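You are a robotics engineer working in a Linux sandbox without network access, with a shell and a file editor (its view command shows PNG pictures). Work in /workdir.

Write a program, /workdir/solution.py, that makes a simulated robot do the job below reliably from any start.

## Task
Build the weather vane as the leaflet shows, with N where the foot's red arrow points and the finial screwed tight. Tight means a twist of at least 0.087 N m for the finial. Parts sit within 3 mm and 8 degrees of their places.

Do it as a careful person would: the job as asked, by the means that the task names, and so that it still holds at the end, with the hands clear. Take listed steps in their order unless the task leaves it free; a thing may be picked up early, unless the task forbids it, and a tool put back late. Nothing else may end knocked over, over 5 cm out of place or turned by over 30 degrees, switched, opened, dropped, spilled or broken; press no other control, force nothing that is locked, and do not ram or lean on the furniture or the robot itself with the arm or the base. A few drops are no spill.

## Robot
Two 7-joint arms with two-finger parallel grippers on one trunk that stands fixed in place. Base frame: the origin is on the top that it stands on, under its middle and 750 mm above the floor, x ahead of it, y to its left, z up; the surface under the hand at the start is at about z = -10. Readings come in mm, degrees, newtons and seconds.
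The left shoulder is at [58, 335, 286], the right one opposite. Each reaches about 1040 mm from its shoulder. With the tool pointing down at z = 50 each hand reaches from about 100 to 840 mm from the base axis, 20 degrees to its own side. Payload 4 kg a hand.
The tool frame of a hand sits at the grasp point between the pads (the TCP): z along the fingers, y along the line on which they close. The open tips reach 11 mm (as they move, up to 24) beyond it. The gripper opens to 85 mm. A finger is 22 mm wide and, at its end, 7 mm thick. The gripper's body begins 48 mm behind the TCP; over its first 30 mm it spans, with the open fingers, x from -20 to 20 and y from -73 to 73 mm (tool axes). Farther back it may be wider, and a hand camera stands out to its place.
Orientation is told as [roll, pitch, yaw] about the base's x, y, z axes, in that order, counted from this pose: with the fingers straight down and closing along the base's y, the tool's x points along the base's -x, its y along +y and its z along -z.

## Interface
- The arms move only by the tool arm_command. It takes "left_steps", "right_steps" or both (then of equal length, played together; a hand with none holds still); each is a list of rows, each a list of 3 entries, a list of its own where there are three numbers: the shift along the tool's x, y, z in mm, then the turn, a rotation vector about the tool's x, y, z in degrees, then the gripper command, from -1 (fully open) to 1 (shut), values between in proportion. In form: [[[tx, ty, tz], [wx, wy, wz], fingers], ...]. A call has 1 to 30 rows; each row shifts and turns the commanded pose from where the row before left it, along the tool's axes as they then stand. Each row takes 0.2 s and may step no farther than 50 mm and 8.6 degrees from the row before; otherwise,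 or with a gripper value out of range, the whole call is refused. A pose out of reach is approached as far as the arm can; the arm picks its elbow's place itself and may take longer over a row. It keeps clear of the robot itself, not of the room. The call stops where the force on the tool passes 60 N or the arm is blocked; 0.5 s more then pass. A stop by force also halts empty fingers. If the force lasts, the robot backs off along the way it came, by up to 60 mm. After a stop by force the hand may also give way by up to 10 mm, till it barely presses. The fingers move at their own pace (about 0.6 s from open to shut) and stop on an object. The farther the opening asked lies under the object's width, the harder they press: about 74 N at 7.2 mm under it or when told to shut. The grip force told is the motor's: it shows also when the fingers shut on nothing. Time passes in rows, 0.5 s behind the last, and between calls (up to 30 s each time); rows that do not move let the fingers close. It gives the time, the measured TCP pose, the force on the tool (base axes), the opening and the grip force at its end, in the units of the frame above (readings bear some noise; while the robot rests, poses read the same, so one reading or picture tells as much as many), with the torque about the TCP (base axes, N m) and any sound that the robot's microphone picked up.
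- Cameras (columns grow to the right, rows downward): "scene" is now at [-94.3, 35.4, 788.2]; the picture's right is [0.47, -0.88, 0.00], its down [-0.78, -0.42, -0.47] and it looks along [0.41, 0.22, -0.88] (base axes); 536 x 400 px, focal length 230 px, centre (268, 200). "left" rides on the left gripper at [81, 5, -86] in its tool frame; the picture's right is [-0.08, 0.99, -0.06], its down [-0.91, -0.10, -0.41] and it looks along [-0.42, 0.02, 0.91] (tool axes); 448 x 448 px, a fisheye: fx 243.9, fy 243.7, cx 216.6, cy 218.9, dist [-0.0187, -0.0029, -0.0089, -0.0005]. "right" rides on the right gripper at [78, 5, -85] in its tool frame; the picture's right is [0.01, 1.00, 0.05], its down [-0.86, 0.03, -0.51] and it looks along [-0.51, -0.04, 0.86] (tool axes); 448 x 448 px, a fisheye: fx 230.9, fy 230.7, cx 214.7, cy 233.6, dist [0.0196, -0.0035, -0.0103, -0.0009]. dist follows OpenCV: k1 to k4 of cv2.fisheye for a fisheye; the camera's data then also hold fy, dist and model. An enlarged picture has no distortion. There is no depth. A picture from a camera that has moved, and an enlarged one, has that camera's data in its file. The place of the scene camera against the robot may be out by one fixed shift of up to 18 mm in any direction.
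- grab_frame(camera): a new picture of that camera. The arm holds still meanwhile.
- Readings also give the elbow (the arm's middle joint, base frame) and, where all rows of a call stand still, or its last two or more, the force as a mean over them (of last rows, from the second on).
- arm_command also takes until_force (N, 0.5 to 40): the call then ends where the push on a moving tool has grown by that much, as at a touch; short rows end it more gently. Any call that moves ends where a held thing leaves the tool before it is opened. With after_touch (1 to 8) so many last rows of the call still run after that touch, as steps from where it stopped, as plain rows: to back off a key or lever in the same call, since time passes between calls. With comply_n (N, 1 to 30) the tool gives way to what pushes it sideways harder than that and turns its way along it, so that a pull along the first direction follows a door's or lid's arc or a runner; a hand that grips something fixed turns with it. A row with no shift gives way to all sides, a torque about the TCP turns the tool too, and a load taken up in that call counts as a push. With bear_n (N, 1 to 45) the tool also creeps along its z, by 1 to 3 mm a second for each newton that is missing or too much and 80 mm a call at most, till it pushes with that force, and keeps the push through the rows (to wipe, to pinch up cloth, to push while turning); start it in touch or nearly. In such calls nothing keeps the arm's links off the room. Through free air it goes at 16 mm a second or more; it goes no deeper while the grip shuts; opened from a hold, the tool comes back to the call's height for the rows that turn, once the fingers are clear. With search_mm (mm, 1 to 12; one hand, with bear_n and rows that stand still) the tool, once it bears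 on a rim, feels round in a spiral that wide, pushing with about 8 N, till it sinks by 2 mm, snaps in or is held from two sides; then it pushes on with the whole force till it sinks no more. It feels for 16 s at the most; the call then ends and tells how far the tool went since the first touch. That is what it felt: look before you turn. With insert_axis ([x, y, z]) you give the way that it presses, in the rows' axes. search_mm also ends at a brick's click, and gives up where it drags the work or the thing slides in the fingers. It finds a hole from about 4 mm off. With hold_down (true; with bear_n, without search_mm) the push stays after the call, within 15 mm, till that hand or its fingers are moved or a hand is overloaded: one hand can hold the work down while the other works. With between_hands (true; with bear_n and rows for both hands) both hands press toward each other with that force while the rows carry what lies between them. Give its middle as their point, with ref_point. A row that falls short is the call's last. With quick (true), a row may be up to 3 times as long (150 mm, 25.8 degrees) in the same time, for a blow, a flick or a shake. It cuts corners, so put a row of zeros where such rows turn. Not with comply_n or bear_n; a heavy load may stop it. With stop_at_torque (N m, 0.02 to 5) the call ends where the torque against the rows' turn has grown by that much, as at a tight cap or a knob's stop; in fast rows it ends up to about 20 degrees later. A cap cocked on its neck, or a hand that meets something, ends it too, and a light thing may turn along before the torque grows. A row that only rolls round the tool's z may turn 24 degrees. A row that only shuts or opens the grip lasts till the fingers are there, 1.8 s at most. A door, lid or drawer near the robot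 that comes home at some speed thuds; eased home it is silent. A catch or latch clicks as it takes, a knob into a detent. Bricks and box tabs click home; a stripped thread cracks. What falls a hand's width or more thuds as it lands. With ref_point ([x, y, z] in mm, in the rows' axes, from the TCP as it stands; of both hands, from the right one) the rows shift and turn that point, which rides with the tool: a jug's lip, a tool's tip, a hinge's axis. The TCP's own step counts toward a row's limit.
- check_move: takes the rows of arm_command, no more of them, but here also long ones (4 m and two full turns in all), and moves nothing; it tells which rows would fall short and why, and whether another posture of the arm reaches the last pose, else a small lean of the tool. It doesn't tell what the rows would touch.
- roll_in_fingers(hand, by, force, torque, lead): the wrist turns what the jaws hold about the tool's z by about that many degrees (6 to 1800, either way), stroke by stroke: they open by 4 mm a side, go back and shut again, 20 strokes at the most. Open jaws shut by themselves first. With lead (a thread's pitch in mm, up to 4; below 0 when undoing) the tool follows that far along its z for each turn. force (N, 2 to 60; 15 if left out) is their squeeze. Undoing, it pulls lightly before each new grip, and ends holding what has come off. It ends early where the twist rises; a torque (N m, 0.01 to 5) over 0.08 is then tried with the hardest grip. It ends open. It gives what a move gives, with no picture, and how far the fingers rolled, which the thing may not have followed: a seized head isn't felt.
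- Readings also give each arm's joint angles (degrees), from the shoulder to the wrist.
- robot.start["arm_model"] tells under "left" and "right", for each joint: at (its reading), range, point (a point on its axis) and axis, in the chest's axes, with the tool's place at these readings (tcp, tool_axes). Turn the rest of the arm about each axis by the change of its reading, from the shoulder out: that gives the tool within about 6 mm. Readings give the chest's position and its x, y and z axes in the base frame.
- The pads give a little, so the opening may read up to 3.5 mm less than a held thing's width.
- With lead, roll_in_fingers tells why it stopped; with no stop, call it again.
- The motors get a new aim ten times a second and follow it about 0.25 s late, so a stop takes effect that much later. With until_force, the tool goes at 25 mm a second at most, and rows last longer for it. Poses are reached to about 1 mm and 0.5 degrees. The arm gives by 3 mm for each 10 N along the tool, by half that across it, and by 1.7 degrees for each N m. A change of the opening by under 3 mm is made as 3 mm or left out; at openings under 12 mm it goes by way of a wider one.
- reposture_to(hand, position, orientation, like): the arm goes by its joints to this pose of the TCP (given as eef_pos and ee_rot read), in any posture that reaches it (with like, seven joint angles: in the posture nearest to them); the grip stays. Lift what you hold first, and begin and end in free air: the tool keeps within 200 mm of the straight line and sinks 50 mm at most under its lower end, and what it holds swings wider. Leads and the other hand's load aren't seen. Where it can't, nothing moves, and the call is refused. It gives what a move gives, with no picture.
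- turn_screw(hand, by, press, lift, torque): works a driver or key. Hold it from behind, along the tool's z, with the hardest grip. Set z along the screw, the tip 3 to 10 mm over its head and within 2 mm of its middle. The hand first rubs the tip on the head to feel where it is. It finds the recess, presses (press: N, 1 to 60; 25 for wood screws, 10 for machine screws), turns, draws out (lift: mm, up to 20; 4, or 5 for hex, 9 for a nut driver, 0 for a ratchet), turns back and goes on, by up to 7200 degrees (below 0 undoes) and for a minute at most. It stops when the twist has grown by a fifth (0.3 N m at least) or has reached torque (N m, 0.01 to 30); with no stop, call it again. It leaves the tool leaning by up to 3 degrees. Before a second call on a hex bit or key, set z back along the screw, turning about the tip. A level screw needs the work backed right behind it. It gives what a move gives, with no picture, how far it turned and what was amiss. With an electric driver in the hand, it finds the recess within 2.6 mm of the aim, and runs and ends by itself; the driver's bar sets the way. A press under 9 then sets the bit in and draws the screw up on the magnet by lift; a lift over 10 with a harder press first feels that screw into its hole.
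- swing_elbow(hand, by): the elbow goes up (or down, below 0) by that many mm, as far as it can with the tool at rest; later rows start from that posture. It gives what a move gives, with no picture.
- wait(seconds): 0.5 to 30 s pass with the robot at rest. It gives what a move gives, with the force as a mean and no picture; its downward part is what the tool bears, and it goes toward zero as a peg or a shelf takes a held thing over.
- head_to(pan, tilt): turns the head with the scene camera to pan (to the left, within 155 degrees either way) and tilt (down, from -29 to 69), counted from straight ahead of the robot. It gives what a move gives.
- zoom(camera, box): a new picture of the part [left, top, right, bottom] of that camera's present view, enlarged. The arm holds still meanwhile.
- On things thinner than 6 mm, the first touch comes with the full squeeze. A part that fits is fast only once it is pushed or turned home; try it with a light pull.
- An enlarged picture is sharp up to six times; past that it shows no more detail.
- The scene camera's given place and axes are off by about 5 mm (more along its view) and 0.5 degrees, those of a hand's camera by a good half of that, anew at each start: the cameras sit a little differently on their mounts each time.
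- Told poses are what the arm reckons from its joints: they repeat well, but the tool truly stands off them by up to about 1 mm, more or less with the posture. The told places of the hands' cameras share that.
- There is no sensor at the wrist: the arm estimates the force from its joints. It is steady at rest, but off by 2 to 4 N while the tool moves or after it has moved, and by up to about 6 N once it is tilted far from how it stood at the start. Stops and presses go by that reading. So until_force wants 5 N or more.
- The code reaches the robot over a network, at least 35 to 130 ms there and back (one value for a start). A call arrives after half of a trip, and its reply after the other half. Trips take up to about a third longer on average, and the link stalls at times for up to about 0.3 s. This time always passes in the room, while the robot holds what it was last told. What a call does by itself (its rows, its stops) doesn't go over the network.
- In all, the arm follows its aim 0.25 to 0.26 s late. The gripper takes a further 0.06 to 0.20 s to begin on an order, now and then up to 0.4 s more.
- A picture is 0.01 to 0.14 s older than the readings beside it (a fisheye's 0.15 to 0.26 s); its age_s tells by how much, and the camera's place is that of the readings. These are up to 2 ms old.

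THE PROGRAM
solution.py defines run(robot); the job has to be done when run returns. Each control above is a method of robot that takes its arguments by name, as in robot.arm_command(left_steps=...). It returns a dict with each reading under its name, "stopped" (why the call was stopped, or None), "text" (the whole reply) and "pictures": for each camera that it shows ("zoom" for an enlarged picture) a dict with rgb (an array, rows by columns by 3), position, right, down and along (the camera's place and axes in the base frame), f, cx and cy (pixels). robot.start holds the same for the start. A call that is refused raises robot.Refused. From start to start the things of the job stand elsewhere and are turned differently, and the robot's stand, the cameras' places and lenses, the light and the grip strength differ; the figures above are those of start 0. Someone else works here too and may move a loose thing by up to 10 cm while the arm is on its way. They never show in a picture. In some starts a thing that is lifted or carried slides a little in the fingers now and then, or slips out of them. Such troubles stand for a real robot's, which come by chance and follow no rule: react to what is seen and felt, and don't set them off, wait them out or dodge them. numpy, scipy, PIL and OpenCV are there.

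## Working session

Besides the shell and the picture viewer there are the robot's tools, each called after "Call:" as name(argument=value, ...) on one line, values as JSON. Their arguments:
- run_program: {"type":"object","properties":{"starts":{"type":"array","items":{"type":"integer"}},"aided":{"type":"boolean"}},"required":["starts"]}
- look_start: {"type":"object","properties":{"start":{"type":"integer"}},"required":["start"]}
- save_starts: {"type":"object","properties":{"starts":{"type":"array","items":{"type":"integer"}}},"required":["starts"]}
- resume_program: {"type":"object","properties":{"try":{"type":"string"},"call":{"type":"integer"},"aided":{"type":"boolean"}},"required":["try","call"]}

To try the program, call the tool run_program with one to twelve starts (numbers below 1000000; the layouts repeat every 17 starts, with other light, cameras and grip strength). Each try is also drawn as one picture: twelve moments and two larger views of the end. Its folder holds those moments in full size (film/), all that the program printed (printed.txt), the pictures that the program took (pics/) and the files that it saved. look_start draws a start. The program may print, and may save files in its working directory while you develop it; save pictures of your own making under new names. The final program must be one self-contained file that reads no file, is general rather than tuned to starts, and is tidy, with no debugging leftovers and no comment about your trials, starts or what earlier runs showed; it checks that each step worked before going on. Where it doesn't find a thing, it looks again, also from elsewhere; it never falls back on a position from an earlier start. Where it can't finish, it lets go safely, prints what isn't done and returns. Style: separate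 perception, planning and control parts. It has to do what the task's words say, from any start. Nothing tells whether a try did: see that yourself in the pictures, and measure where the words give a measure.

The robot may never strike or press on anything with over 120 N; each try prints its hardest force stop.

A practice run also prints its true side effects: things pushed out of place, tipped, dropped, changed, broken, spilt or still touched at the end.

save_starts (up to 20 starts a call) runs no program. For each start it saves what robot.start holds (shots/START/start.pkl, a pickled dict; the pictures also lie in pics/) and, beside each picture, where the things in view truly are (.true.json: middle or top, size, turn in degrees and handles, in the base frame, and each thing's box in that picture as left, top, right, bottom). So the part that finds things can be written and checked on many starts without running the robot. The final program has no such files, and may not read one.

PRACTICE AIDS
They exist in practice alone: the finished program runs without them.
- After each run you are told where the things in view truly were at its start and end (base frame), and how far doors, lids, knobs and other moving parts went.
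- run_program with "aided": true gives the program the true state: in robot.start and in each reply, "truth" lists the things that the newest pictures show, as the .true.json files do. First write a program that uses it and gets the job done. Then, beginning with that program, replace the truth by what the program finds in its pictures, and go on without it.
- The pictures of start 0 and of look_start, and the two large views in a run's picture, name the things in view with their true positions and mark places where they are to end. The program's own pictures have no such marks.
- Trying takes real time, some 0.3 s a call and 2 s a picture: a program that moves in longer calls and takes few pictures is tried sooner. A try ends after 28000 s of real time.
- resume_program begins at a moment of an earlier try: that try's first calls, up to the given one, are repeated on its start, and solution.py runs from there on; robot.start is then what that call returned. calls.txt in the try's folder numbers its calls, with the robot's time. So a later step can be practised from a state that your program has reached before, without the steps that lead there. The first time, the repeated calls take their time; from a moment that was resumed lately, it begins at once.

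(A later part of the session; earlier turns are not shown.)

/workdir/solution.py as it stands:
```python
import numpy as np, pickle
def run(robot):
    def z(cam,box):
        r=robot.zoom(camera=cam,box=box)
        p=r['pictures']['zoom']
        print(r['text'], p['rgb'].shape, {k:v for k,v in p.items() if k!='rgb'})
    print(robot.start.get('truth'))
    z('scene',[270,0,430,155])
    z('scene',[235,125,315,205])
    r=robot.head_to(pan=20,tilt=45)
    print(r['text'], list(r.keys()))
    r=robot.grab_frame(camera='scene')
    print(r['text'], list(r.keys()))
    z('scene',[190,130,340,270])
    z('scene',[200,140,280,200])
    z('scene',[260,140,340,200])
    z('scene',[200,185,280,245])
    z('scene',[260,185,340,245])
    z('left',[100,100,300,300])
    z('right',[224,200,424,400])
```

```bash
cd /workdir && ls -R runs/003_start2; cat runs/003_start2/calls.txt; head -c 1200 runs/003_start2/printed.txt | tail -c 100; grep times runs/003_start2/printed.txt | head -2
cat > /tmp/mont.py <<'E'
import sys
from PIL import Image
out=sys.argv[1]; n=int(sys.argv[2]); fs=sys.argv[3:]
sc=1
if fs[0].startswith('x'): sc=float(fs[0][1:]); fs=fs[1:]
ims=[Image.open(f).convert('RGB') for f in fs]
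ims=[i.resize((int(i.width*sc),int(i.height*sc)),Image.LANCZOS) for i in ims]
w=max(i.width for i in ims);h=max(i.height for i in ims)
W=Image.new('RGB',(w*n,h*((len(ims)+n-1)//n)))
for k,i in enumerate(ims): W.paste(i,(w*(k%n),h*(k//n)))
W.save(out)
E
python3 /tmp/mont.py /tmp/m.png 3 runs/003_start2/pics/*zoom*.png
```

```text
runs/003_start2:
calls.txt
film
film.png
pics
printed.txt
solution.py

runs/003_start2/film:
00_0s.png
01_0s.png
02_0s.png
03_2s.png
04_2s.png
05_2s.png
06_2s.png
07_2s.png
08_2s.png
09_2s.png
10_2s.png
11_2s.png

runs/003_start2/pics:
000_left.json
000_left.png
000_right.json
000_right.png
000_scene.json
000_scene.png
001_zoom.json
001_zoom.png
002_zoom.json
002_zoom.png
004_scene.json
004_scene.png
005_zoom.json
005_zoom.png
006_zoom.json
006_zoom.png
007_zoom.json
007_zoom.png
008_zoom.json
008_zoom.png
009_zoom.json
009_zoom.png
010_zoom.json
010_zoom.png
011_zoom.json
011_zoom.png
1 0.1 s zoom
2 0.1 s zoom
3 1.5 s head_to
4 1.5 s grab_frame
5 1.6 s zoom
6 1.7 s zoom
7 1.8 s zoom
8 1.8 s zoom
9 1.9 s zoom
10 2.0 s zoom
11 2.0 s zoom
}, {'name': 'east letter', 'centre': [160.0, -99.0, 19.0], 'size': [31.0, 20.0, 55.0], 'yaw': -34.0,2.58 times; it has an f, cx and cy of its own (400, 536, 3) {'position': array([-109.6,   42.6,  781.5]), 'right': array([ 0.6456, -0.7637,  0.    ]), 'down': array([-0.7049, -0.5959, -0.3848]), 'along': array([ 0.2939,  0.2484, -0.923 ]), 'f': 693.9, 'cx': 56.4, 'cy': 516.1, 'age_s': 0.02}
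5.00 times; it has an f, cx and cy of its own (400, 536, 3) {'position': array([-109.6,   42.6,  781.5]), 'right': array([ 0.6456, -0.7637,  0.    ]), 'down': array([-0.7049, -0.5959, -0.3848]), 'along': array([ 0.2939,  0.2484, -0.923 ]), 'f': 1344.4, 'cx': 233.0, 'cy': 375.0, 'age_s': 0.033}
```

View /tmp/m.png

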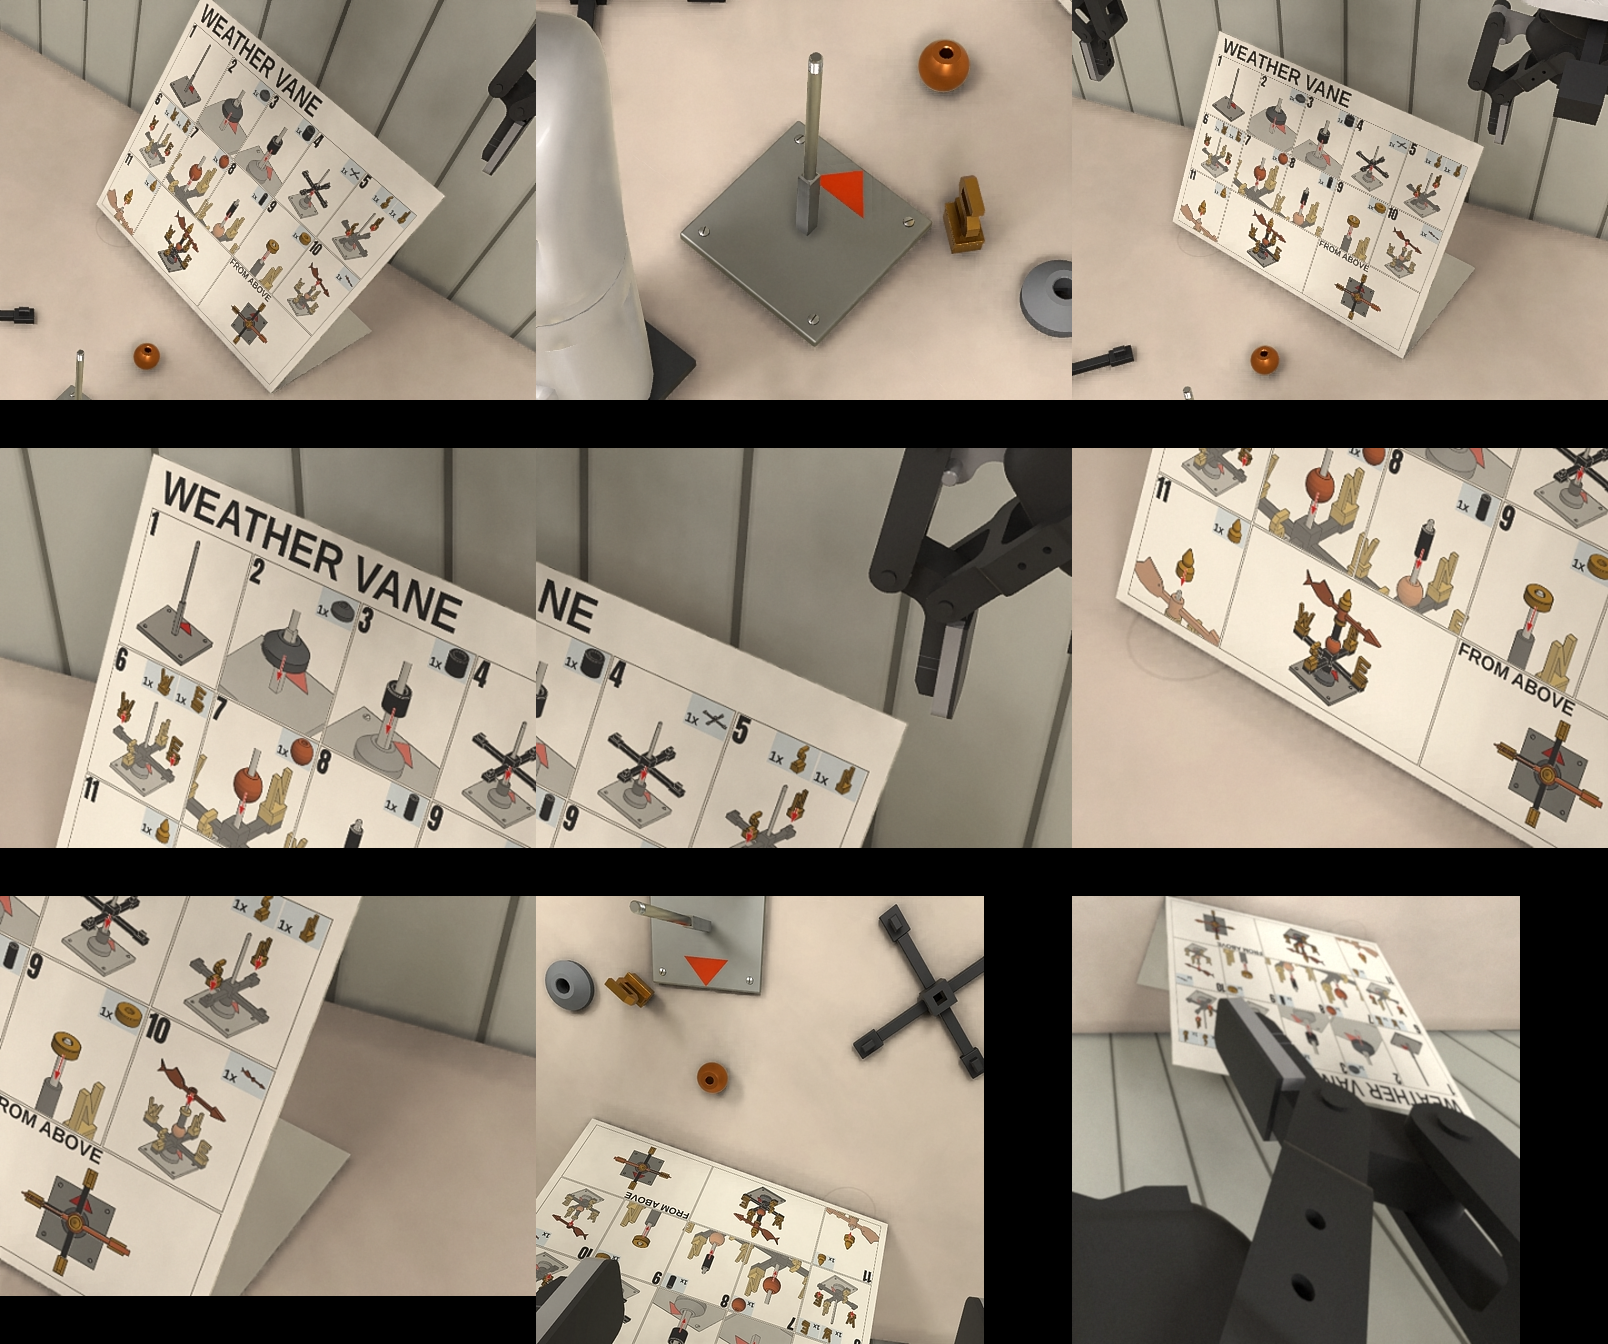

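```bash
mkdir -p /workdir/dev && cd /workdir && cp /tmp/mont.py dev/mont.py && cat > dev/lib0.py <<'E'
import numpy as np, pickle, time
from scipy.spatial.transform import Rotation as Rot
np.set_printoptions(precision=2, suppress=True, linewidth=160)
DOWN=np.diag([-1.,1.,-1.])
def rot(axis,deg): return Rot.from_euler(axis,deg,degrees=True).as_matrix()
def tool(yaw,tilt=0):
    # yaw 0: camera toward -x.  tilt>0: camera comes on top
    return rot('z',yaw)@rot('y',tilt)@DOWN
class H:
    def __init__(s,robot):
        s.r=robot; s.st=dict(robot.start); s.g={'left':-1,'right':-1}; s.truth={}
        s.cam={}
        s.upd(robot.start)
        for h in ('left','right'):
            p=robot.start['pictures'].get(h) or robot.grab_frame(camera=h)['pictures'][h]; P,R=s.pose(h)
            s.cam[h]=(R.T@(p['position']-P),R.T@np.array([p['right'],p['down'],p['along']]).T,p)
    def upd(s,r):
        s.st.update(r)
        for t in r.get('truth') or []: s.truth[t['name']]=t
        return r
    def pose(s,h):
        return np.array(s.st[h+'_eef_pos']), Rot.from_euler('xyz',s.st[h+'_ee_rot'],degrees=True).as_matrix()@DOWN
    def rows(s,h,P,R,v=45,w=8):
        P0,R0=s.pose(h); rv=Rot.from_matrix(R0.T@R).as_rotvec()
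        n=int(max(1,np.ceil(np.linalg.norm(P-P0)/v),np.ceil(np.degrees(np.linalg.norm(rv))/w)))
        out=[]
        for i in range(n):
            Ri=R0@Rot.from_rotvec(rv*i/n).as_matrix()
            out.append([list(map(float,Ri.T@(P-P0)/n)),list(map(float,np.degrees(rv)/n)),s.g[h]])
        return out
    def move(s,h,P,R=None,v=45,w=8,say=True,**k):
        P=np.array(P,float)
        if R is None: R=s.pose(h)[1]
        rows=s.rows(h,P,R,v,w)
        for i in range(0,len(rows),30):
            r=s.upd(s.r.arm_command(**{h+'_steps':rows[i:i+30]},**k))
            if r['stopped']: break
        if say: s.say(h,P,R)
        return r
    def say(s,h,P=None,R=None):
        r=s.st;P1,R1=s.pose(h)
        print(h,'t',r['time'],'pos',P1,'err',None if P is None else (P1-P,round(np.degrees(Rot.from_matrix(R1.T@R).magnitude()),2)),'q',r[h+'_joint angles'],'F',r[h+'_force'],'gap',r[h+'_finger_gap'],r[h+'_finger_force'],r['stopped'])
    def repo(s,h,P,R,like=None):
        k={} if like is None else {'like':[float(x) for x in like]}
        try:
            s.upd(s.r.reposture_to(hand=h,position=[float(x) for x in P],orientation=[float(x) for x in Rot.from_matrix(R@DOWN).as_euler('xyz',degrees=True)],**k))
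        except s.r.Refused as e:
            print('refused',e); return False
        s.say(h,np.array(P),R); return True
    def grip(s,h,mm):
        s.g[h]=float(np.clip(1-2*mm/85,-1,1))
        return s.upd(s.r.arm_command(**{h+'_steps':[[[0,0,0],[0,0,0],s.g[h]]]}))
    def zoom(s,h,X,rad):
        P,R=s.pose(h); c,Rc,p=s.cam[h]
        d=(R@Rc).T@(np.array(X)-P-R@c); th=np.arctan2(np.hypot(d[0],d[1]),d[2])
        k=p['dist']; td=th*(1+k[0]*th**2+k[1]*th**4+k[2]*th**6+k[3]*th**8)
        u=np.array([p['cx'],p['cy']])+p['f']*td*d[:2]/np.hypot(d[0],d[1])
        w=max(30,p['f']*rad/np.linalg.norm(d))
        return s.upd(s.r.zoom(camera=h,box=[float(np.clip(x,0,448)) for x in (u[0]-w,u[1]-w,u[0]+w,u[1]+w)]))
    def viewpose(s,h,X,dist,az,el_from_vertical):
        # camera at azimuth az from the thing, looking at it along a ray 10 deg from tool z
        c=s.cam[h][0]; ray=np.array([-np.sin(np.radians(15)),0,np.cos(np.radians(15))])
        R=tool(az,el_from_vertical+15) if el_from_vertical>=-15 else None
        C=np.array(X)-R@ray*dist
        return C-R@c,R
E
cat dev/lib0.py > solution.py; cat >> solution.py <<'E'
def run(robot):
    h=H(robot); T=h.truth
    t0=time.time()
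    r=h.move('left',[350,450,300]); print(r['text'],r['pictures'].keys(),time.time()-t0)
    def look(hand,name,rad,az,el,dist=210,X=None):
        X=np.array(T[name]['centre']) if X is None else np.array(X)
        P,R=h.viewpose(hand,X,dist,az,el)
        print(name,az,el)
        h.move(hand,P,R); t0=time.time(); h.zoom(hand,X,rad); print('zoom time',time.time()-t0)
    look('left','compass cross',115,0,-15,300)
    look('left','rain cone',40,0,-15)
    look('left','bearing ring',30,0,-15)
    look('left','short sleeve',30,0,-15)
    look('left','long sleeve',30,0,-15)
    h.move('left',[400,600,300])
    for n,r in (('copper ball',30),('fish vane',125),('finial',30),('west letter',40),('south letter',40)):
        look('right',n,r,0,-15,300 if r>100 else 230)
    h.move('right',[350,-300,300])
    s=robot.start['pictures']['scene']
    for n,t in list(T.items()):
        d=np.array([s['right'],s['down'],s['along']])@(np.array(t['centre'])-s['position'])
        u=np.array([s['cx'],s['cy']])+s['f']*d[:2]/d[2]
        if n in('fish vane','north letter','east letter'): robot.zoom(camera='scene',box=[u[0]-44,u[1]-33,u[0]+44,u[1]+33])
    robot.grab_frame(camera='scene')
E
```

```text
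(no output)
```

Call:
run_program(starts=[0], aided=true)

```text
start 0: the program ran to its end; ended at 24 s after 27 calls; force stops 0; side effects: none; picture: runs/004_start0/film.png
truly, at the start (base frame, mm): rain cone middle [311.0, 738.0, 1.0], turned -103.0 degrees; short sleeve middle [475.0, 684.0, 2.0], turned 147.0 degrees; compass cross middle [285.0, 452.0, 4.0], turned -41.0 degrees; copper ball middle [314.0, 150.0, 6.0], turned -40.0 degrees; long sleeve middle [469.0, 471.0, 11.0], turned -106.0 degrees; bearing ring middle [291.0, 671.0, -5.0], turned 109.0 degrees; fish vane middle [287.0, 13.0, 14.0], turned -39.0 degrees; north letter middle [455.0, 158.0, 20.0], turned 102.0 degrees; east letter middle [461.0, 308.0, 20.0], turned 112.0 degrees; south letter middle [255.0, -66.0, 20.0], turned -80.0 degrees; west letter middle [90.0, 68.0, 20.0], turned 168.0 degrees; finial middle [127.0, -36.0, 1.0], turned 127.0 degrees; leaflet middle [621.0, 167.0, 120.0], turned -105.0 degrees
truly, at the end (base frame, mm): rain cone middle [311.0, 738.0, 1.0], turned -103.0 degrees; short sleeve middle [475.0, 684.0, 2.0], turned 147.0 degrees; compass cross middle [285.0, 452.0, 4.0], turned -41.0 degrees; copper ball middle [314.0, 150.0, 6.0], turned -40.0 degrees; long sleeve middle [469.0, 471.0, 11.0], turned -106.0 degrees; bearing ring middle [291.0, 671.0, -5.0], turned 109.0 degrees; fish vane middle [287.0, 13.0, 14.0], turned -39.0 degrees; north letter middle [455.0, 158.0, 20.0], turned 102.0 degrees; east letter middle [461.0, 308.0, 20.0], turned 112.0 degrees; south letter middle [255.0, -66.0, 20.0], turned -80.0 degrees; west letter middle [90.0, 68.0, 20.0], turned 168.0 degrees; finial middle [127.0, -36.0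, 1.0], turned 127.0 degrees
 447.  208.6] err (array([-0.25,  0.1 ,  0.62]), np.float64(0.1)) q [-23.6, 0.5, 4.0, 126.4, -0.1, 53.1, -152.3] F [0.0, -2.7, 0.6] gap 85.3 0.1 None
zoom time 0.5653057098388672
rain cone 0 -15
left t 5.5 pos [338.4 732.9 119.1] err (array([1.15, 0.  , 1.06]), np.float64(0.0)) q [-48.2, 35.8, 11.3, 93.8, -8.4, 51.2, -117.2] F [-2.2, -1.2, 0.5] gap 85.3 0.0 None
zoom time 0.5285940170288086
bearing ring 0 -15
left t 7.3 pos [316.4 666.7 110.8] err (array([-0.85,  0.8 , -1.24]), np.float64(0.0)) q [-45.5, 29.9, 10.5, 107.6, -7.6, 43.2, -119.9] F [0.6, 0.0, 0.2] gap 85.3 0.1 None
zoom time 0.4632396697998047
short sleeve 0 -15
left t 9.1 pos [502.3 678.6 119.6] err (array([ 1.05, -0.3 ,  0.56]), np.float64(0.3)) q [-32.7, 44.2, 10.3, 76.5, -8.1, 60.3, -135.8] F [-2.1, -0.2, 0.6] gap 85.3 0.1 None
zoom time 0.45244359970092773
long sleeve 0 -15
left t 10.8 pos [494.4 465.2 127.6] err (array([-0.85, -0.7 , -0.44]), np.float64(0.37)) q [-9.8, 31.3, 11.1, 100.6, -7.4, 48.6, -155.9] F [-0.9, -1.8, 1.4] gap 85.3 0.0 None
zoom time 0.5308854579925537
left t 13.5 pos [400.7 600.  298.7] err (array([ 0.7,  0. , -1.3]), np.float64(0.22)) q [-25.9, 17.8, 17.5, 87.3, -5.5, 75.3, -136.0] F [-1.1, -1.5, 0.7] gap 85.3 0.1 None
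copper ball 0 -15
right t 15.2 pos [332.3 144.8 143.6] err (array([ 0.33,  0.  , -0.46]), np.float64(0.1)) q [60.4, 40.4, 0.7, 78.7, -0.5, 61.0, 120.3] F [-1.6, -2.2, -0.3] gap 85.3 0.1 None
zoom time 0.4803462028503418
fish vane 0 -15
right t 16.9 pos [286.1   7.7 220.1] err (array([-0.75, -0.1 ,  0.42]), np.float64(0.1)) q [56.4, 18.4, 0.6, 101.3, -0.2, 60.2, 124.3] F [-1.5, -0.1, 1.6] gap 85.3 0.1 None
zoom time 0.5379612445831299
finial 0 -15
right t 18.6 pos [144.9 -41.9 139.4] err (array([-0.07, -0.7 ,  0.34]), np.float64(0.1)) q [71.1, 14.3, -2.8, 126.9, 1.3, 38.8, 105.3] F [-2.1, -1.4, 0.1] gap 85.3 0.0 None
zoom time 0.4444091320037842
west letter 0 -15
right t 20.1 pos [108.7  63.5 157.1] err (array([ 0.73,  0.7 , -0.96]), np.float64(0.1)) q [78.8, 22.7, -5.4, 108.7, 2.8, 48.7, 94.4] F [-2.9, -2.1, -0.8] gap 85.3 0.1 None
zoom time 0.4320354461669922
south letter 0 -15
right t 21.8 pos [272.9 -71.4 157.5] err (array([-0.07, -0.2 , -0.56]), np.float64(0.3)) q [49.4, 15.7, -0.7, 119.6, -0.1, 44.6, 130.0] F [-1.1, 0.6, 0.8] gap 85.3 0.0 None
zoom time 0.44112610816955566
right t 23.9 pos [ 348.9 -300.1  302. ] err (array([-1.1, -0.1,  2. ]), np.float64(0.25)) q [21.5, -1.7, 15.7, 109.3, 0.2, 72.4, 174.1] F [-2.1, -2.8, -1.3] gap 85.3 0.1 None
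```

```bash
cd /workdir && head -22 runs/004_start0/printed.txt | cut -c1-200 | grep -v '^right_\|^chest'; ls runs/004_start0/pics | grep png | tr '\n' ' '; python3 dev/mont.py /tmp/m.png 4 $(ls runs/004_start0/pics/*zoom*.png | head -10)  runs/004_start0/pics/02[45]_zoom.png
```

```text
left t 1.4 pos [350.  450.2 299.5] err (array([ 0. ,  0.2, -0.5]), np.float64(0.14)) q [-21.1, 2.1, 1.8, 106.0, -0.1, 72.1, -157.1] F [-1.4, -1.3, -0.4] gap 85.3 0.1 None
time: 1.4
left_eef_pos: [350.0, 450.2, 299.5]
left_ee_rot: [-0.1, 0.1, 0.0]
left_force: [-1.4, -1.3, -0.4]
left_moment: [0.14, -0.17, -0.04]
left_finger_gap: 85.3
left_finger_force: 0.1
left_joint angles: [-21.1, 2.1, 1.8, 106.0, -0.1, 72.1, -157.1]
left_elbow: [72.0, 341.0, 706.1]
left joints allow a turn about the tool's z of: [330.0, -10.0]
head pan, tilt: [28.3, 61.9] dict_keys([]) 0.858518123626709
000_left.png 000_right.png 000_scene.png 003_zoom.png 006_zoom.png 008_zoom.png 010_zoom.png 013_zoom.png 016_zoom.png 019_zoom.png 021_zoom.png 023_zoom.png 025_zoom.png 028_zoom.png 029_zoom.png 030_zoom.png 031_scene.png 
```

View /tmp/m.png

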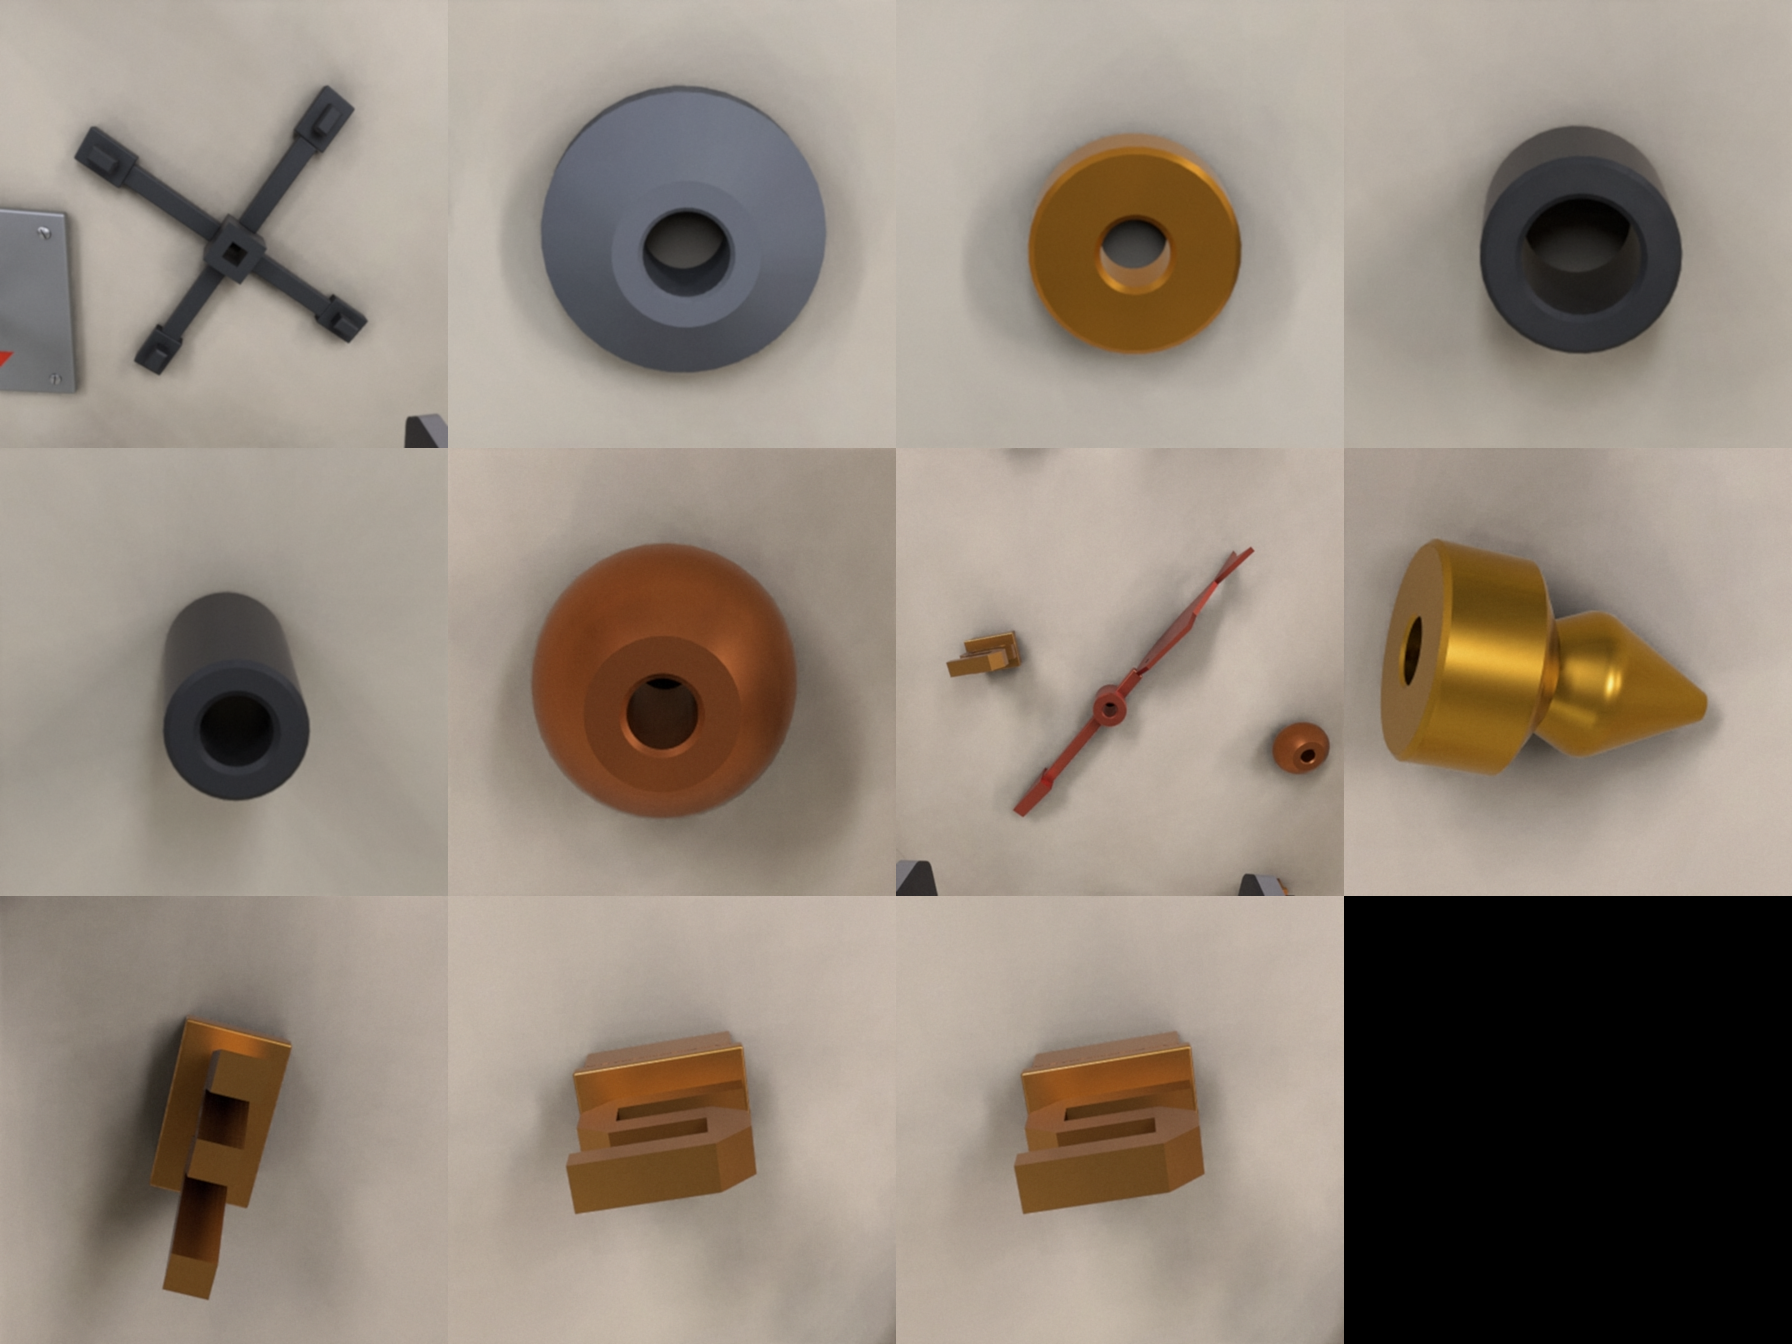

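View /workdir/runs/004_start0/film.png

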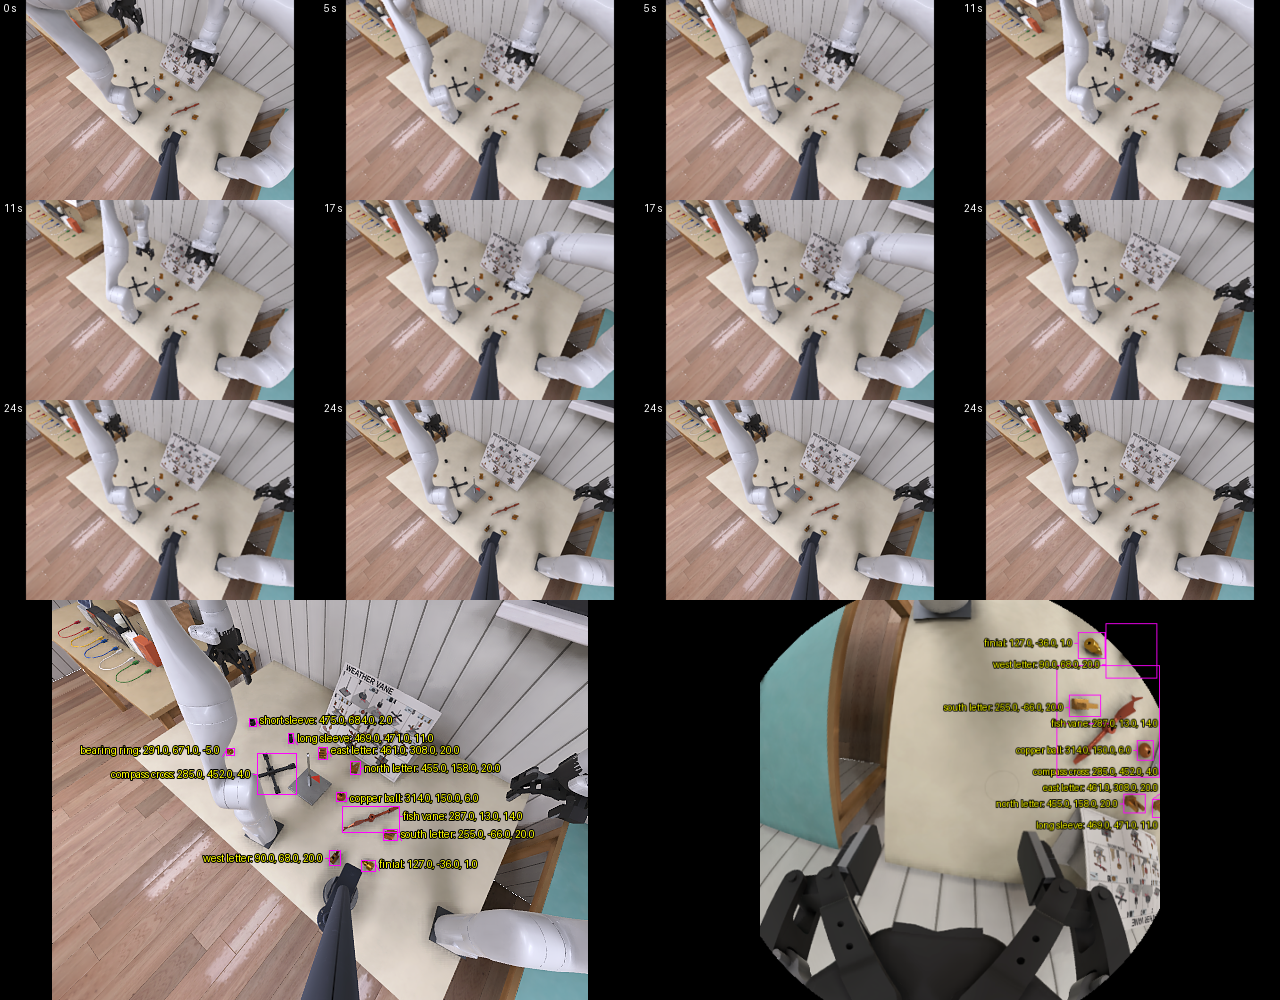

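```bash
cd /workdir && cat dev/lib0.py > solution.py; cat >> solution.py <<'E'
def szoom(robot,s,X,rad):
    d=np.array([s['right'],s['down'],s['along']])@(np.array(X)-s['position'])
    u=np.array([s['cx'],s['cy']])+s['f']*d[:2]/d[2]; w=s['f']*rad/d[2]
    return robot.zoom(camera='scene',box=[max(0,u[0]-w*1.34),max(0,u[1]-w),min(536,u[0]+w*1.34),min(400,u[1]+w)])
def run(robot):
    h=H(robot); T=h.truth
    h.move('left',[300,500,400]); h.move('right',[300,-400,400])
    for pan,tilt in((0,5),(-60,10),(60,10),(-130,30),(130,30),(0,69)):
        robot.head_to(pan=pan,tilt=tilt); s=robot.grab_frame(camera='scene')['pictures']['scene']
    # left hand looks along -y at the right hand
    h.repo('left',[380,230,330],tool(90,65))
    X=np.array([380,-170,330.])
    for yaw,g in((0,85),(90,85),(90,20)):
        h.repo('right',X,tool(yaw,0)); h.grip('right',g); h.say('right')
        h.zoom('left',X+[0,0,80],130)
    h.zoom('left',X+[0,0,180],260)
    h.repo('right',[380,-400,400],tool(0,0))
    h.repo('left',[380,50,230],tool(0,50))
    robot.grab_frame(camera='left')
    h.repo('right',[300,-300,300],tool(-45,60))
    robot.grab_frame(camera='right')
    h.repo('right',[380,-400,300],tool(0,0))
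    for d in ([0,0,0],[0,0,0],[20,0,0],[0,0,0],[0,0,0],[.3,0,0],[.3,0,0],[-.3,0,0],[-.3,0,0],[-.3,0,0],[-.3,0,0],[-.3,0,0],[-.3,0,0],[-.3,0,0],[-18.5,0,0],[0,0,0],[0,.3,0],[0,.3,0],[0,.3,0],[0,-.3,0],[0,-.3,0],[0,-.3,0],[0,0,20],[0,0,20],[0,0,-40]):
        h.upd(robot.arm_command(right_steps=[[d,[0,0,0],h.g['right']]])); print(d,h.st['time'],h.st['right_eef_pos'],h.st['right_ee_rot'],h.st['right_force'])
    for g in(85,70,60,50,40,30,20,10,0):
        h.grip('right',g); print(g,h.st['right_finger_gap'],h.st['right_finger_force'],h.st['right_eef_pos'])
E
cat > dev/rect.py <<'E'
import numpy as np, json, cv2
from PIL import Image
def load(f):
    c=json.load(open(f.replace('.png','.json'))); c['rgb']=np.array(Image.open(f).convert('RGB')); return c
def proj(c,X):
    d=(np.asarray(X,float)-c['position'])@np.array([c['right'],c['down'],c['along']]).T
    if c.get('model')=='fisheye':
        r=np.hypot(d[...,0],d[...,1]); th=np.arctan2(r,d[...,2]); k=c['dist']
        td=th*(1+k[0]*th**2+k[1]*th**4+k[2]*th**6+k[3]*th**8); s=td/np.maximum(r,1e-9)
    else: s=1/d[...,2]
    return np.stack([c['cx']+c['f']*s*d[...,0],c['cy']+c.get('fy',c['f'])*s*d[...,1]],-1)
def ray(c,u,v):
    x=(u-c['cx'])/c['f'];y=(v-c['cy'])/c.get('fy',c['f'])
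    if c.get('model')=='fisheye':
        x,y=cv2.fisheye.undistortPoints(np.array([[[x,y]]],float),np.eye(3),np.array(c['dist']))[0,0]
    d=np.array([x,y,1])@np.array([c['right'],c['down'],c['along']]); return d/np.linalg.norm(d)
def hit(c,u,v,ax,val):
    d=ray(c,u,v); p=np.array(c['position']); return p+d*(val-p[ax])/d[ax]
def rect(c,O,ex,ey,xr,yr,ppm,grid,gamma=1):
    xs=np.arange(xr[0],xr[1],1/ppm); ys=np.arange(yr[1],yr[0],-1/ppm)
    X=np.array(O,float)+xs[None,:,None]*np.array(ex,float)+ys[:,None,None]*np.array(ey,float)
    uv=(proj(c,X)-0.5).astype(np.float32)
    im=cv2.remap(c['rgb'],uv[...,0],uv[...,1],cv2.INTER_CUBIC)
    im=(255*(im/255.)**gamma).astype(np.uint8)
    if grid:
        o=im.copy()
        for x in np.arange(np.ceil(xr[0]/grid)*grid,xr[1],grid):
            p=int(round((x-xr[0])*ppm)); cv2.line(o,(p,0),(p,9999),(0,255,255),1)
        for y in np.arange(np.ceil(yr[0]/grid)*grid,yr[1],grid):
            p=int(round((yr[1]-y)*ppm)); cv2.line(o,(0,p),(9999,p),(0,255,255),1)
        im=cv2.addWeighted(o,.3,im,.7,0)
        for x in np.arange(np.ceil(xr[0]/grid)*grid,xr[1],grid):
            cv2.putText(im,'%g'%x,(int((x-xr[0])*ppm)+1,10),0,.35,(0,0,255),1)
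        for y in np.arange(np.ceil(yr[0]/grid)*grid,yr[1],grid):
            cv2.putText(im,'%g'%y,(0,int((yr[1]-y)*ppm)-1),0,.35,(0,0,255),1)
    return im
def mont(ims,n,out='/tmp/m.png'):
    w=max(i.shape[1] for i in ims);h=max(i.shape[0] for i in ims)
    W=np.zeros((h*((len(ims)+n-1)//n),w*n,3),np.uint8)
    for k,i in enumerate(ims): W[h*(k//n):h*(k//n)+i.shape[0],w*(k%n):w*(k%n)+i.shape[1]]=i
    Image.fromarray(W).save(out)
E
```

```text
(no output)
```

Call:
run_program(starts=[2], aided=true)

```text
start 2: the program ran to its end; ended at 104 s after 65 calls; force stops 0; side effects: none; picture: runs/005_start2/film.png
truly, at the start (base frame, mm): rain cone middle [299.0, 134.0, 1.0], turned -160.0 degrees; short sleeve middle [393.0, 770.0, 2.0], turned 44.0 degrees; compass cross middle [284.0, 533.0, 4.0], turned -51.0 degrees; copper ball middle [386.0, 296.0, 6.0], turned 13.0 degrees; long sleeve middle [82.0, 561.0, 11.0], turned -131.0 degrees; bearing ring middle [364.0, 822.0, -4.0], turned 161.0 degrees; fish vane middle [52.0, -120.0, 14.0], turned -26.0 degrees; north letter middle [104.0, 193.0, 19.0], turned -67.0 degrees; east letter middle [160.0, -99.0, 19.0], turned -34.0 degrees; south letter middle [298.0, 212.0, 19.0], turned -131.0 degrees; west letter middle [221.0, 831.0, 19.0], turned -52.0 degrees; finial middle [269.0, -16.0, 2.0], turned 108.0 degrees
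truly, at the end (base frame, mm): rain cone middle [299.0, 134.0, 1.0], turned -160.0 degrees; short sleeve middle [393.0, 770.0, 2.0], turned 44.0 degrees; compass cross middle [284.0, 533.0, 4.0], turned -51.0 degrees; copper ball middle [386.0, 296.0, 6.0], turned 13.0 degrees; long sleeve middle [82.0, 561.0, 11.0], turned -131.0 degrees; bearing ring middle [364.0, 822.0, -4.0], turned 161.0 degrees; fish vane middle [52.0, -120.0, 14.0], turned -26.0 degrees; north letter middle [104.0, 193.0, 19.0], turned -67.0 degrees; east letter middle [160.0, -99.0, 19.0], turned -34.0 degrees; south letter middle [298.0, 212.0, 19.0], turned -131.0 degrees; finial middle [269.0, -16.0, 2.0], turned 108.0 degrees; leaflet middle [593.0, 306.0, 116.0], turned -106.0 degrees
.5  300.4] err (array([ 0.1, -0.5,  0.4]), np.float64(0.32)) q [-61.5, 65.4, -89.4, 96.6, 6.5, 97.5, 97.9] F [-3.5, -0.3, 2.3] gap 19.4 0.0 None
right t 75.3 pos [ 380.  -399.5  299.9] err (array([ 0. ,  0.5, -0.1]), np.float64(0.14)) q [-70.5, 43.8, -106.5, 102.4, 41.6, 92.2, 140.1] F [-1.6, -0.6, 0.6] gap 19.4 0.0 None
[0, 0, 0] 76.1 [380.1, -399.4, 300.0] [0.0, 0.1, 0.0] [-1.4, -0.4, 0.3]
[0, 0, 0] 76.9 [380.1, -399.4, 300.0] [0.0, 0.1, 0.0] [-1.6, -0.4, 0.2]
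[20, 0, 0] 77.6 [359.6, -400.3, 299.9] [-0.1, -0.1, 0.0] [-1.8, -0.2, -0.3]
[0, 0, 0] 78.4 [359.9, -400.1, 300.0] [0.0, 0.1, 0.0] [-1.6, -0.2, -0.2]
[0, 0, 0] 79.2 [359.9, -400.2, 300.0] [0.0, 0.1, 0.0] [-1.7, -0.3, -0.3]
[0.3, 0, 0] 79.9 [359.9, -400.2, 300.0] [0.0, 0.1, 0.0] [-1.7, -0.3, -0.4]
[0.3, 0, 0] 80.7 [359.9, -400.2, 300.0] [0.0, 0.1, 0.0] [-1.7, -0.3, -0.1]
[-0.3, 0, 0] 81.5 [359.9, -400.2, 300.0] [0.0, 0.1, 0.0] [-1.7, -0.2, -0.3]
[-0.3, 0, 0] 82.2 [359.9, -400.2, 300.0] [0.0, 0.1, 0.0] [-1.6, -0.2, -0.3]
[-0.3, 0, 0] 83.0 [359.9, -400.2, 300.0] [0.0, 0.1, 0.0] [-1.6, -0.2, -0.4]
[-0.3, 0, 0] 83.8 [361.0, -400.1, 299.8] [0.0, 0.1, 0.0] [-1.7, -0.4, -0.5]
[-0.3, 0, 0] 84.5 [361.0, -400.1, 299.8] [0.0, 0.1, 0.0] [-1.8, -0.5, -0.5]
[-0.3, 0, 0] 85.3 [361.0, -400.2, 299.8] [0.0, 0.1, 0.0] [-1.8, -0.3, -0.6]
[-0.3, 0, 0] 86.2 [361.9, -400.2, 299.9] [0.0, 0.1, 0.0] [-1.7, -0.2, -0.2]
[-18.5, 0, 0] 87.0 [379.6, -400.3, 299.8] [0.0, 0.2, 0.0] [-1.6, -0.3, 0.1]
[0, 0, 0] 87.7 [379.4, -400.3, 299.9] [0.0, 0.1, 0.0] [-1.6, -0.6, 0.1]
[0, 0.3, 0] 88.5 [379.5, -400.3, 299.9] [0.0, 0.1, 0.0] [-1.6, -0.6, 0.0]
[0, 0.3, 0] 89.3 [380.7, -399.4, 299.9] [0.0, 0.1, 0.0] [-1.8, -0.5, 0.0]
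[0, 0.3, 0] 90.0 [380.6, -399.4, 299.9] [0.0, 0.1, 0.0] [-1.7, -0.5, -0.1]
[0, -0.3, 0] 90.8 [380.6, -399.4, 299.9] [0.0, 0.1, 0.0] [-1.7, -0.5, -0.1]
[0, -0.3, 0] 91.6 [380.6, -399.4, 299.9] [0.0, 0.1, 0.0] [-1.8, -0.4, 0.1]
[0, -0.3, 0] 92.4 [380.2, -400.6, 300.0] [0.0, 0.1, 0.0] [-2.0, 0.2, 0.1]
[0, 0, 20] 93.1 [380.0, -400.2, 280.0] [0.0, 0.1, 0.0] [-1.1, -1.4, 0.5]
[0, 0, 20] 93.9 [379.6, -399.8, 260.0] [0.0, 0.1, 0.0] [-0.8, -2.2, 1.8]
[0, 0, -40] 94.7 [379.8, -400.1, 300.2] [0.0, 0.0, 0.0] [-1.8, 1.1, 0.0]
85 85.3 0.0 [379.9, -399.9, 299.7]
70 70.6 0.1 [379.9, -399.9, 299.7]
60 60.5 0.1 [379.9, -399.9, 299.7]
50 50.4 0.1 [379.9, -399.9, 299.7]
40 40.3 0.1 [379.9, -399.9, 299.7]
30 30.2 0.0 [379.9, -399.9, 299.7]
20 20.5 0.1 [379.9, -399.9, 299.7]
10 10.4 0.0 [379.9, -399.9, 299.7]
0 0.0 25.3 [379.9, -399.9, 299.7]
```

```bash
cd /workdir && head -14 runs/005_start2/printed.txt | cut -c1-190 | sed 's/err.*) q/q/'; ls runs/005_start2/pics | grep png | tr '\n' ' '; python3 dev/mont.py /tmp/m.png 3 $(ls runs/005_start2/pics/*.png | tail -n +4)
```

```text
left t 1.2 pos [299.5 499.8 400.3] q [-39.0, -2.7, -3.0, 92.0, -0.3, 90.7, -144.0] F [1.6, -0.8, -0.2] gap 85.3 0.0 None
right t 4.0 pos [ 299.8 -399.8  400.1] q [51.5, -18.0, 47.5, 98.5, 12.9, 93.7, 175.5] F [-0.9, 0.6, 2.0] gap 85.3 0.1 None
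left t 31.4 pos [379.7 230.3 330. ] q [102.4, -74.8, 70.9, 116.1, 15.8, 57.6, 58.7] F [2.7, 0.7, 1.0] gap 85.3 0.1 None
right t 33.8 pos [ 380.1 -169.5  329.8] q [38.6, 6.7, 13.9, 95.3, -1.6, 78.3, 155.6] F [-1.1, -1.6, 0.9] gap 85.3 0.1 None
right t 34.5 pos [ 380.1 -169.8  330. ] err None q [38.6, 6.6, 14.0, 95.3, -1.7, 78.2, 155.6] F [-0.9, -1.5, 0.9] gap 85.3 0.1 None
right t 46.9 pos [ 380.2 -170.   329.8] q [-96.4, -33.9, -81.2, 93.5, -33.4, 92.0, -74.4] F [-1.1, 0.0, 0.6] gap 85.3 0.1 None
right t 47.7 pos [ 380.1 -169.9  329.7] err None q [-96.3, -33.9, -81.2, 93.5, -33.4, 92.0, -74.3] F [-1.0, -0.1, 0.5] gap 85.3 0.0 None
right t 48.5 pos [ 380.1 -169.9  329.7] q [-96.3, -33.9, -81.2, 93.5, -33.4, 92.0, -74.3] F [-1.0, 0.0, 0.6] gap 85.3 0.2 None
right t 49.9 pos [ 380.1 -169.9  329.7] err None q [-96.3, -33.9, -81.2, 93.5, -33.4, 92.0, -74.3] F [-1.0, 0.1, 0.7] gap 19.4 0.0 None
right t 53.6 pos [ 379.7 -400.4  400. ] q [-128.5, -27.8, -74.8, 86.2, -27.2, 100.5, -130.0] F [-2.3, 1.5, 1.4] gap 19.4 0.1 None
left t 60.1 pos [380.6  49.8 229.8] q [13.1, 56.4, -33.3, 58.6, -4.8, 109.9, 136.6] F [-1.2, -0.5, 0.2] gap 85.3 0.1 None
right t 72.4 pos [ 300.1 -300.5  300.4] q [-61.5, 65.4, -89.4, 96.6, 6.5, 97.5, 97.9] F [-3.5, -0.3, 2.3] gap 19.4 0.0 None
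right t 75.3 pos [ 380.  -399.5  299.9] q [-70.5, 43.8, -106.5, 102.4, 41.6, 92.2, 140.1] F [-1.6, -0.6, 0.6] gap 19.4 0.0 None
[0, 0, 0] 76.1 [380.1, -399.4, 300.0] [0.0, 0.1, 0.0] [-1.4, -0.4, 0.3]
000_left.png 000_right.png 000_scene.png 005_scene.png 007_scene.png 009_scene.png 011_scene.png 013_scene.png 015_scene.png 020_zoom.png 024_zoom.png 027_zoom.png 028_zoom.png 033_left.png 036_right.png 
```

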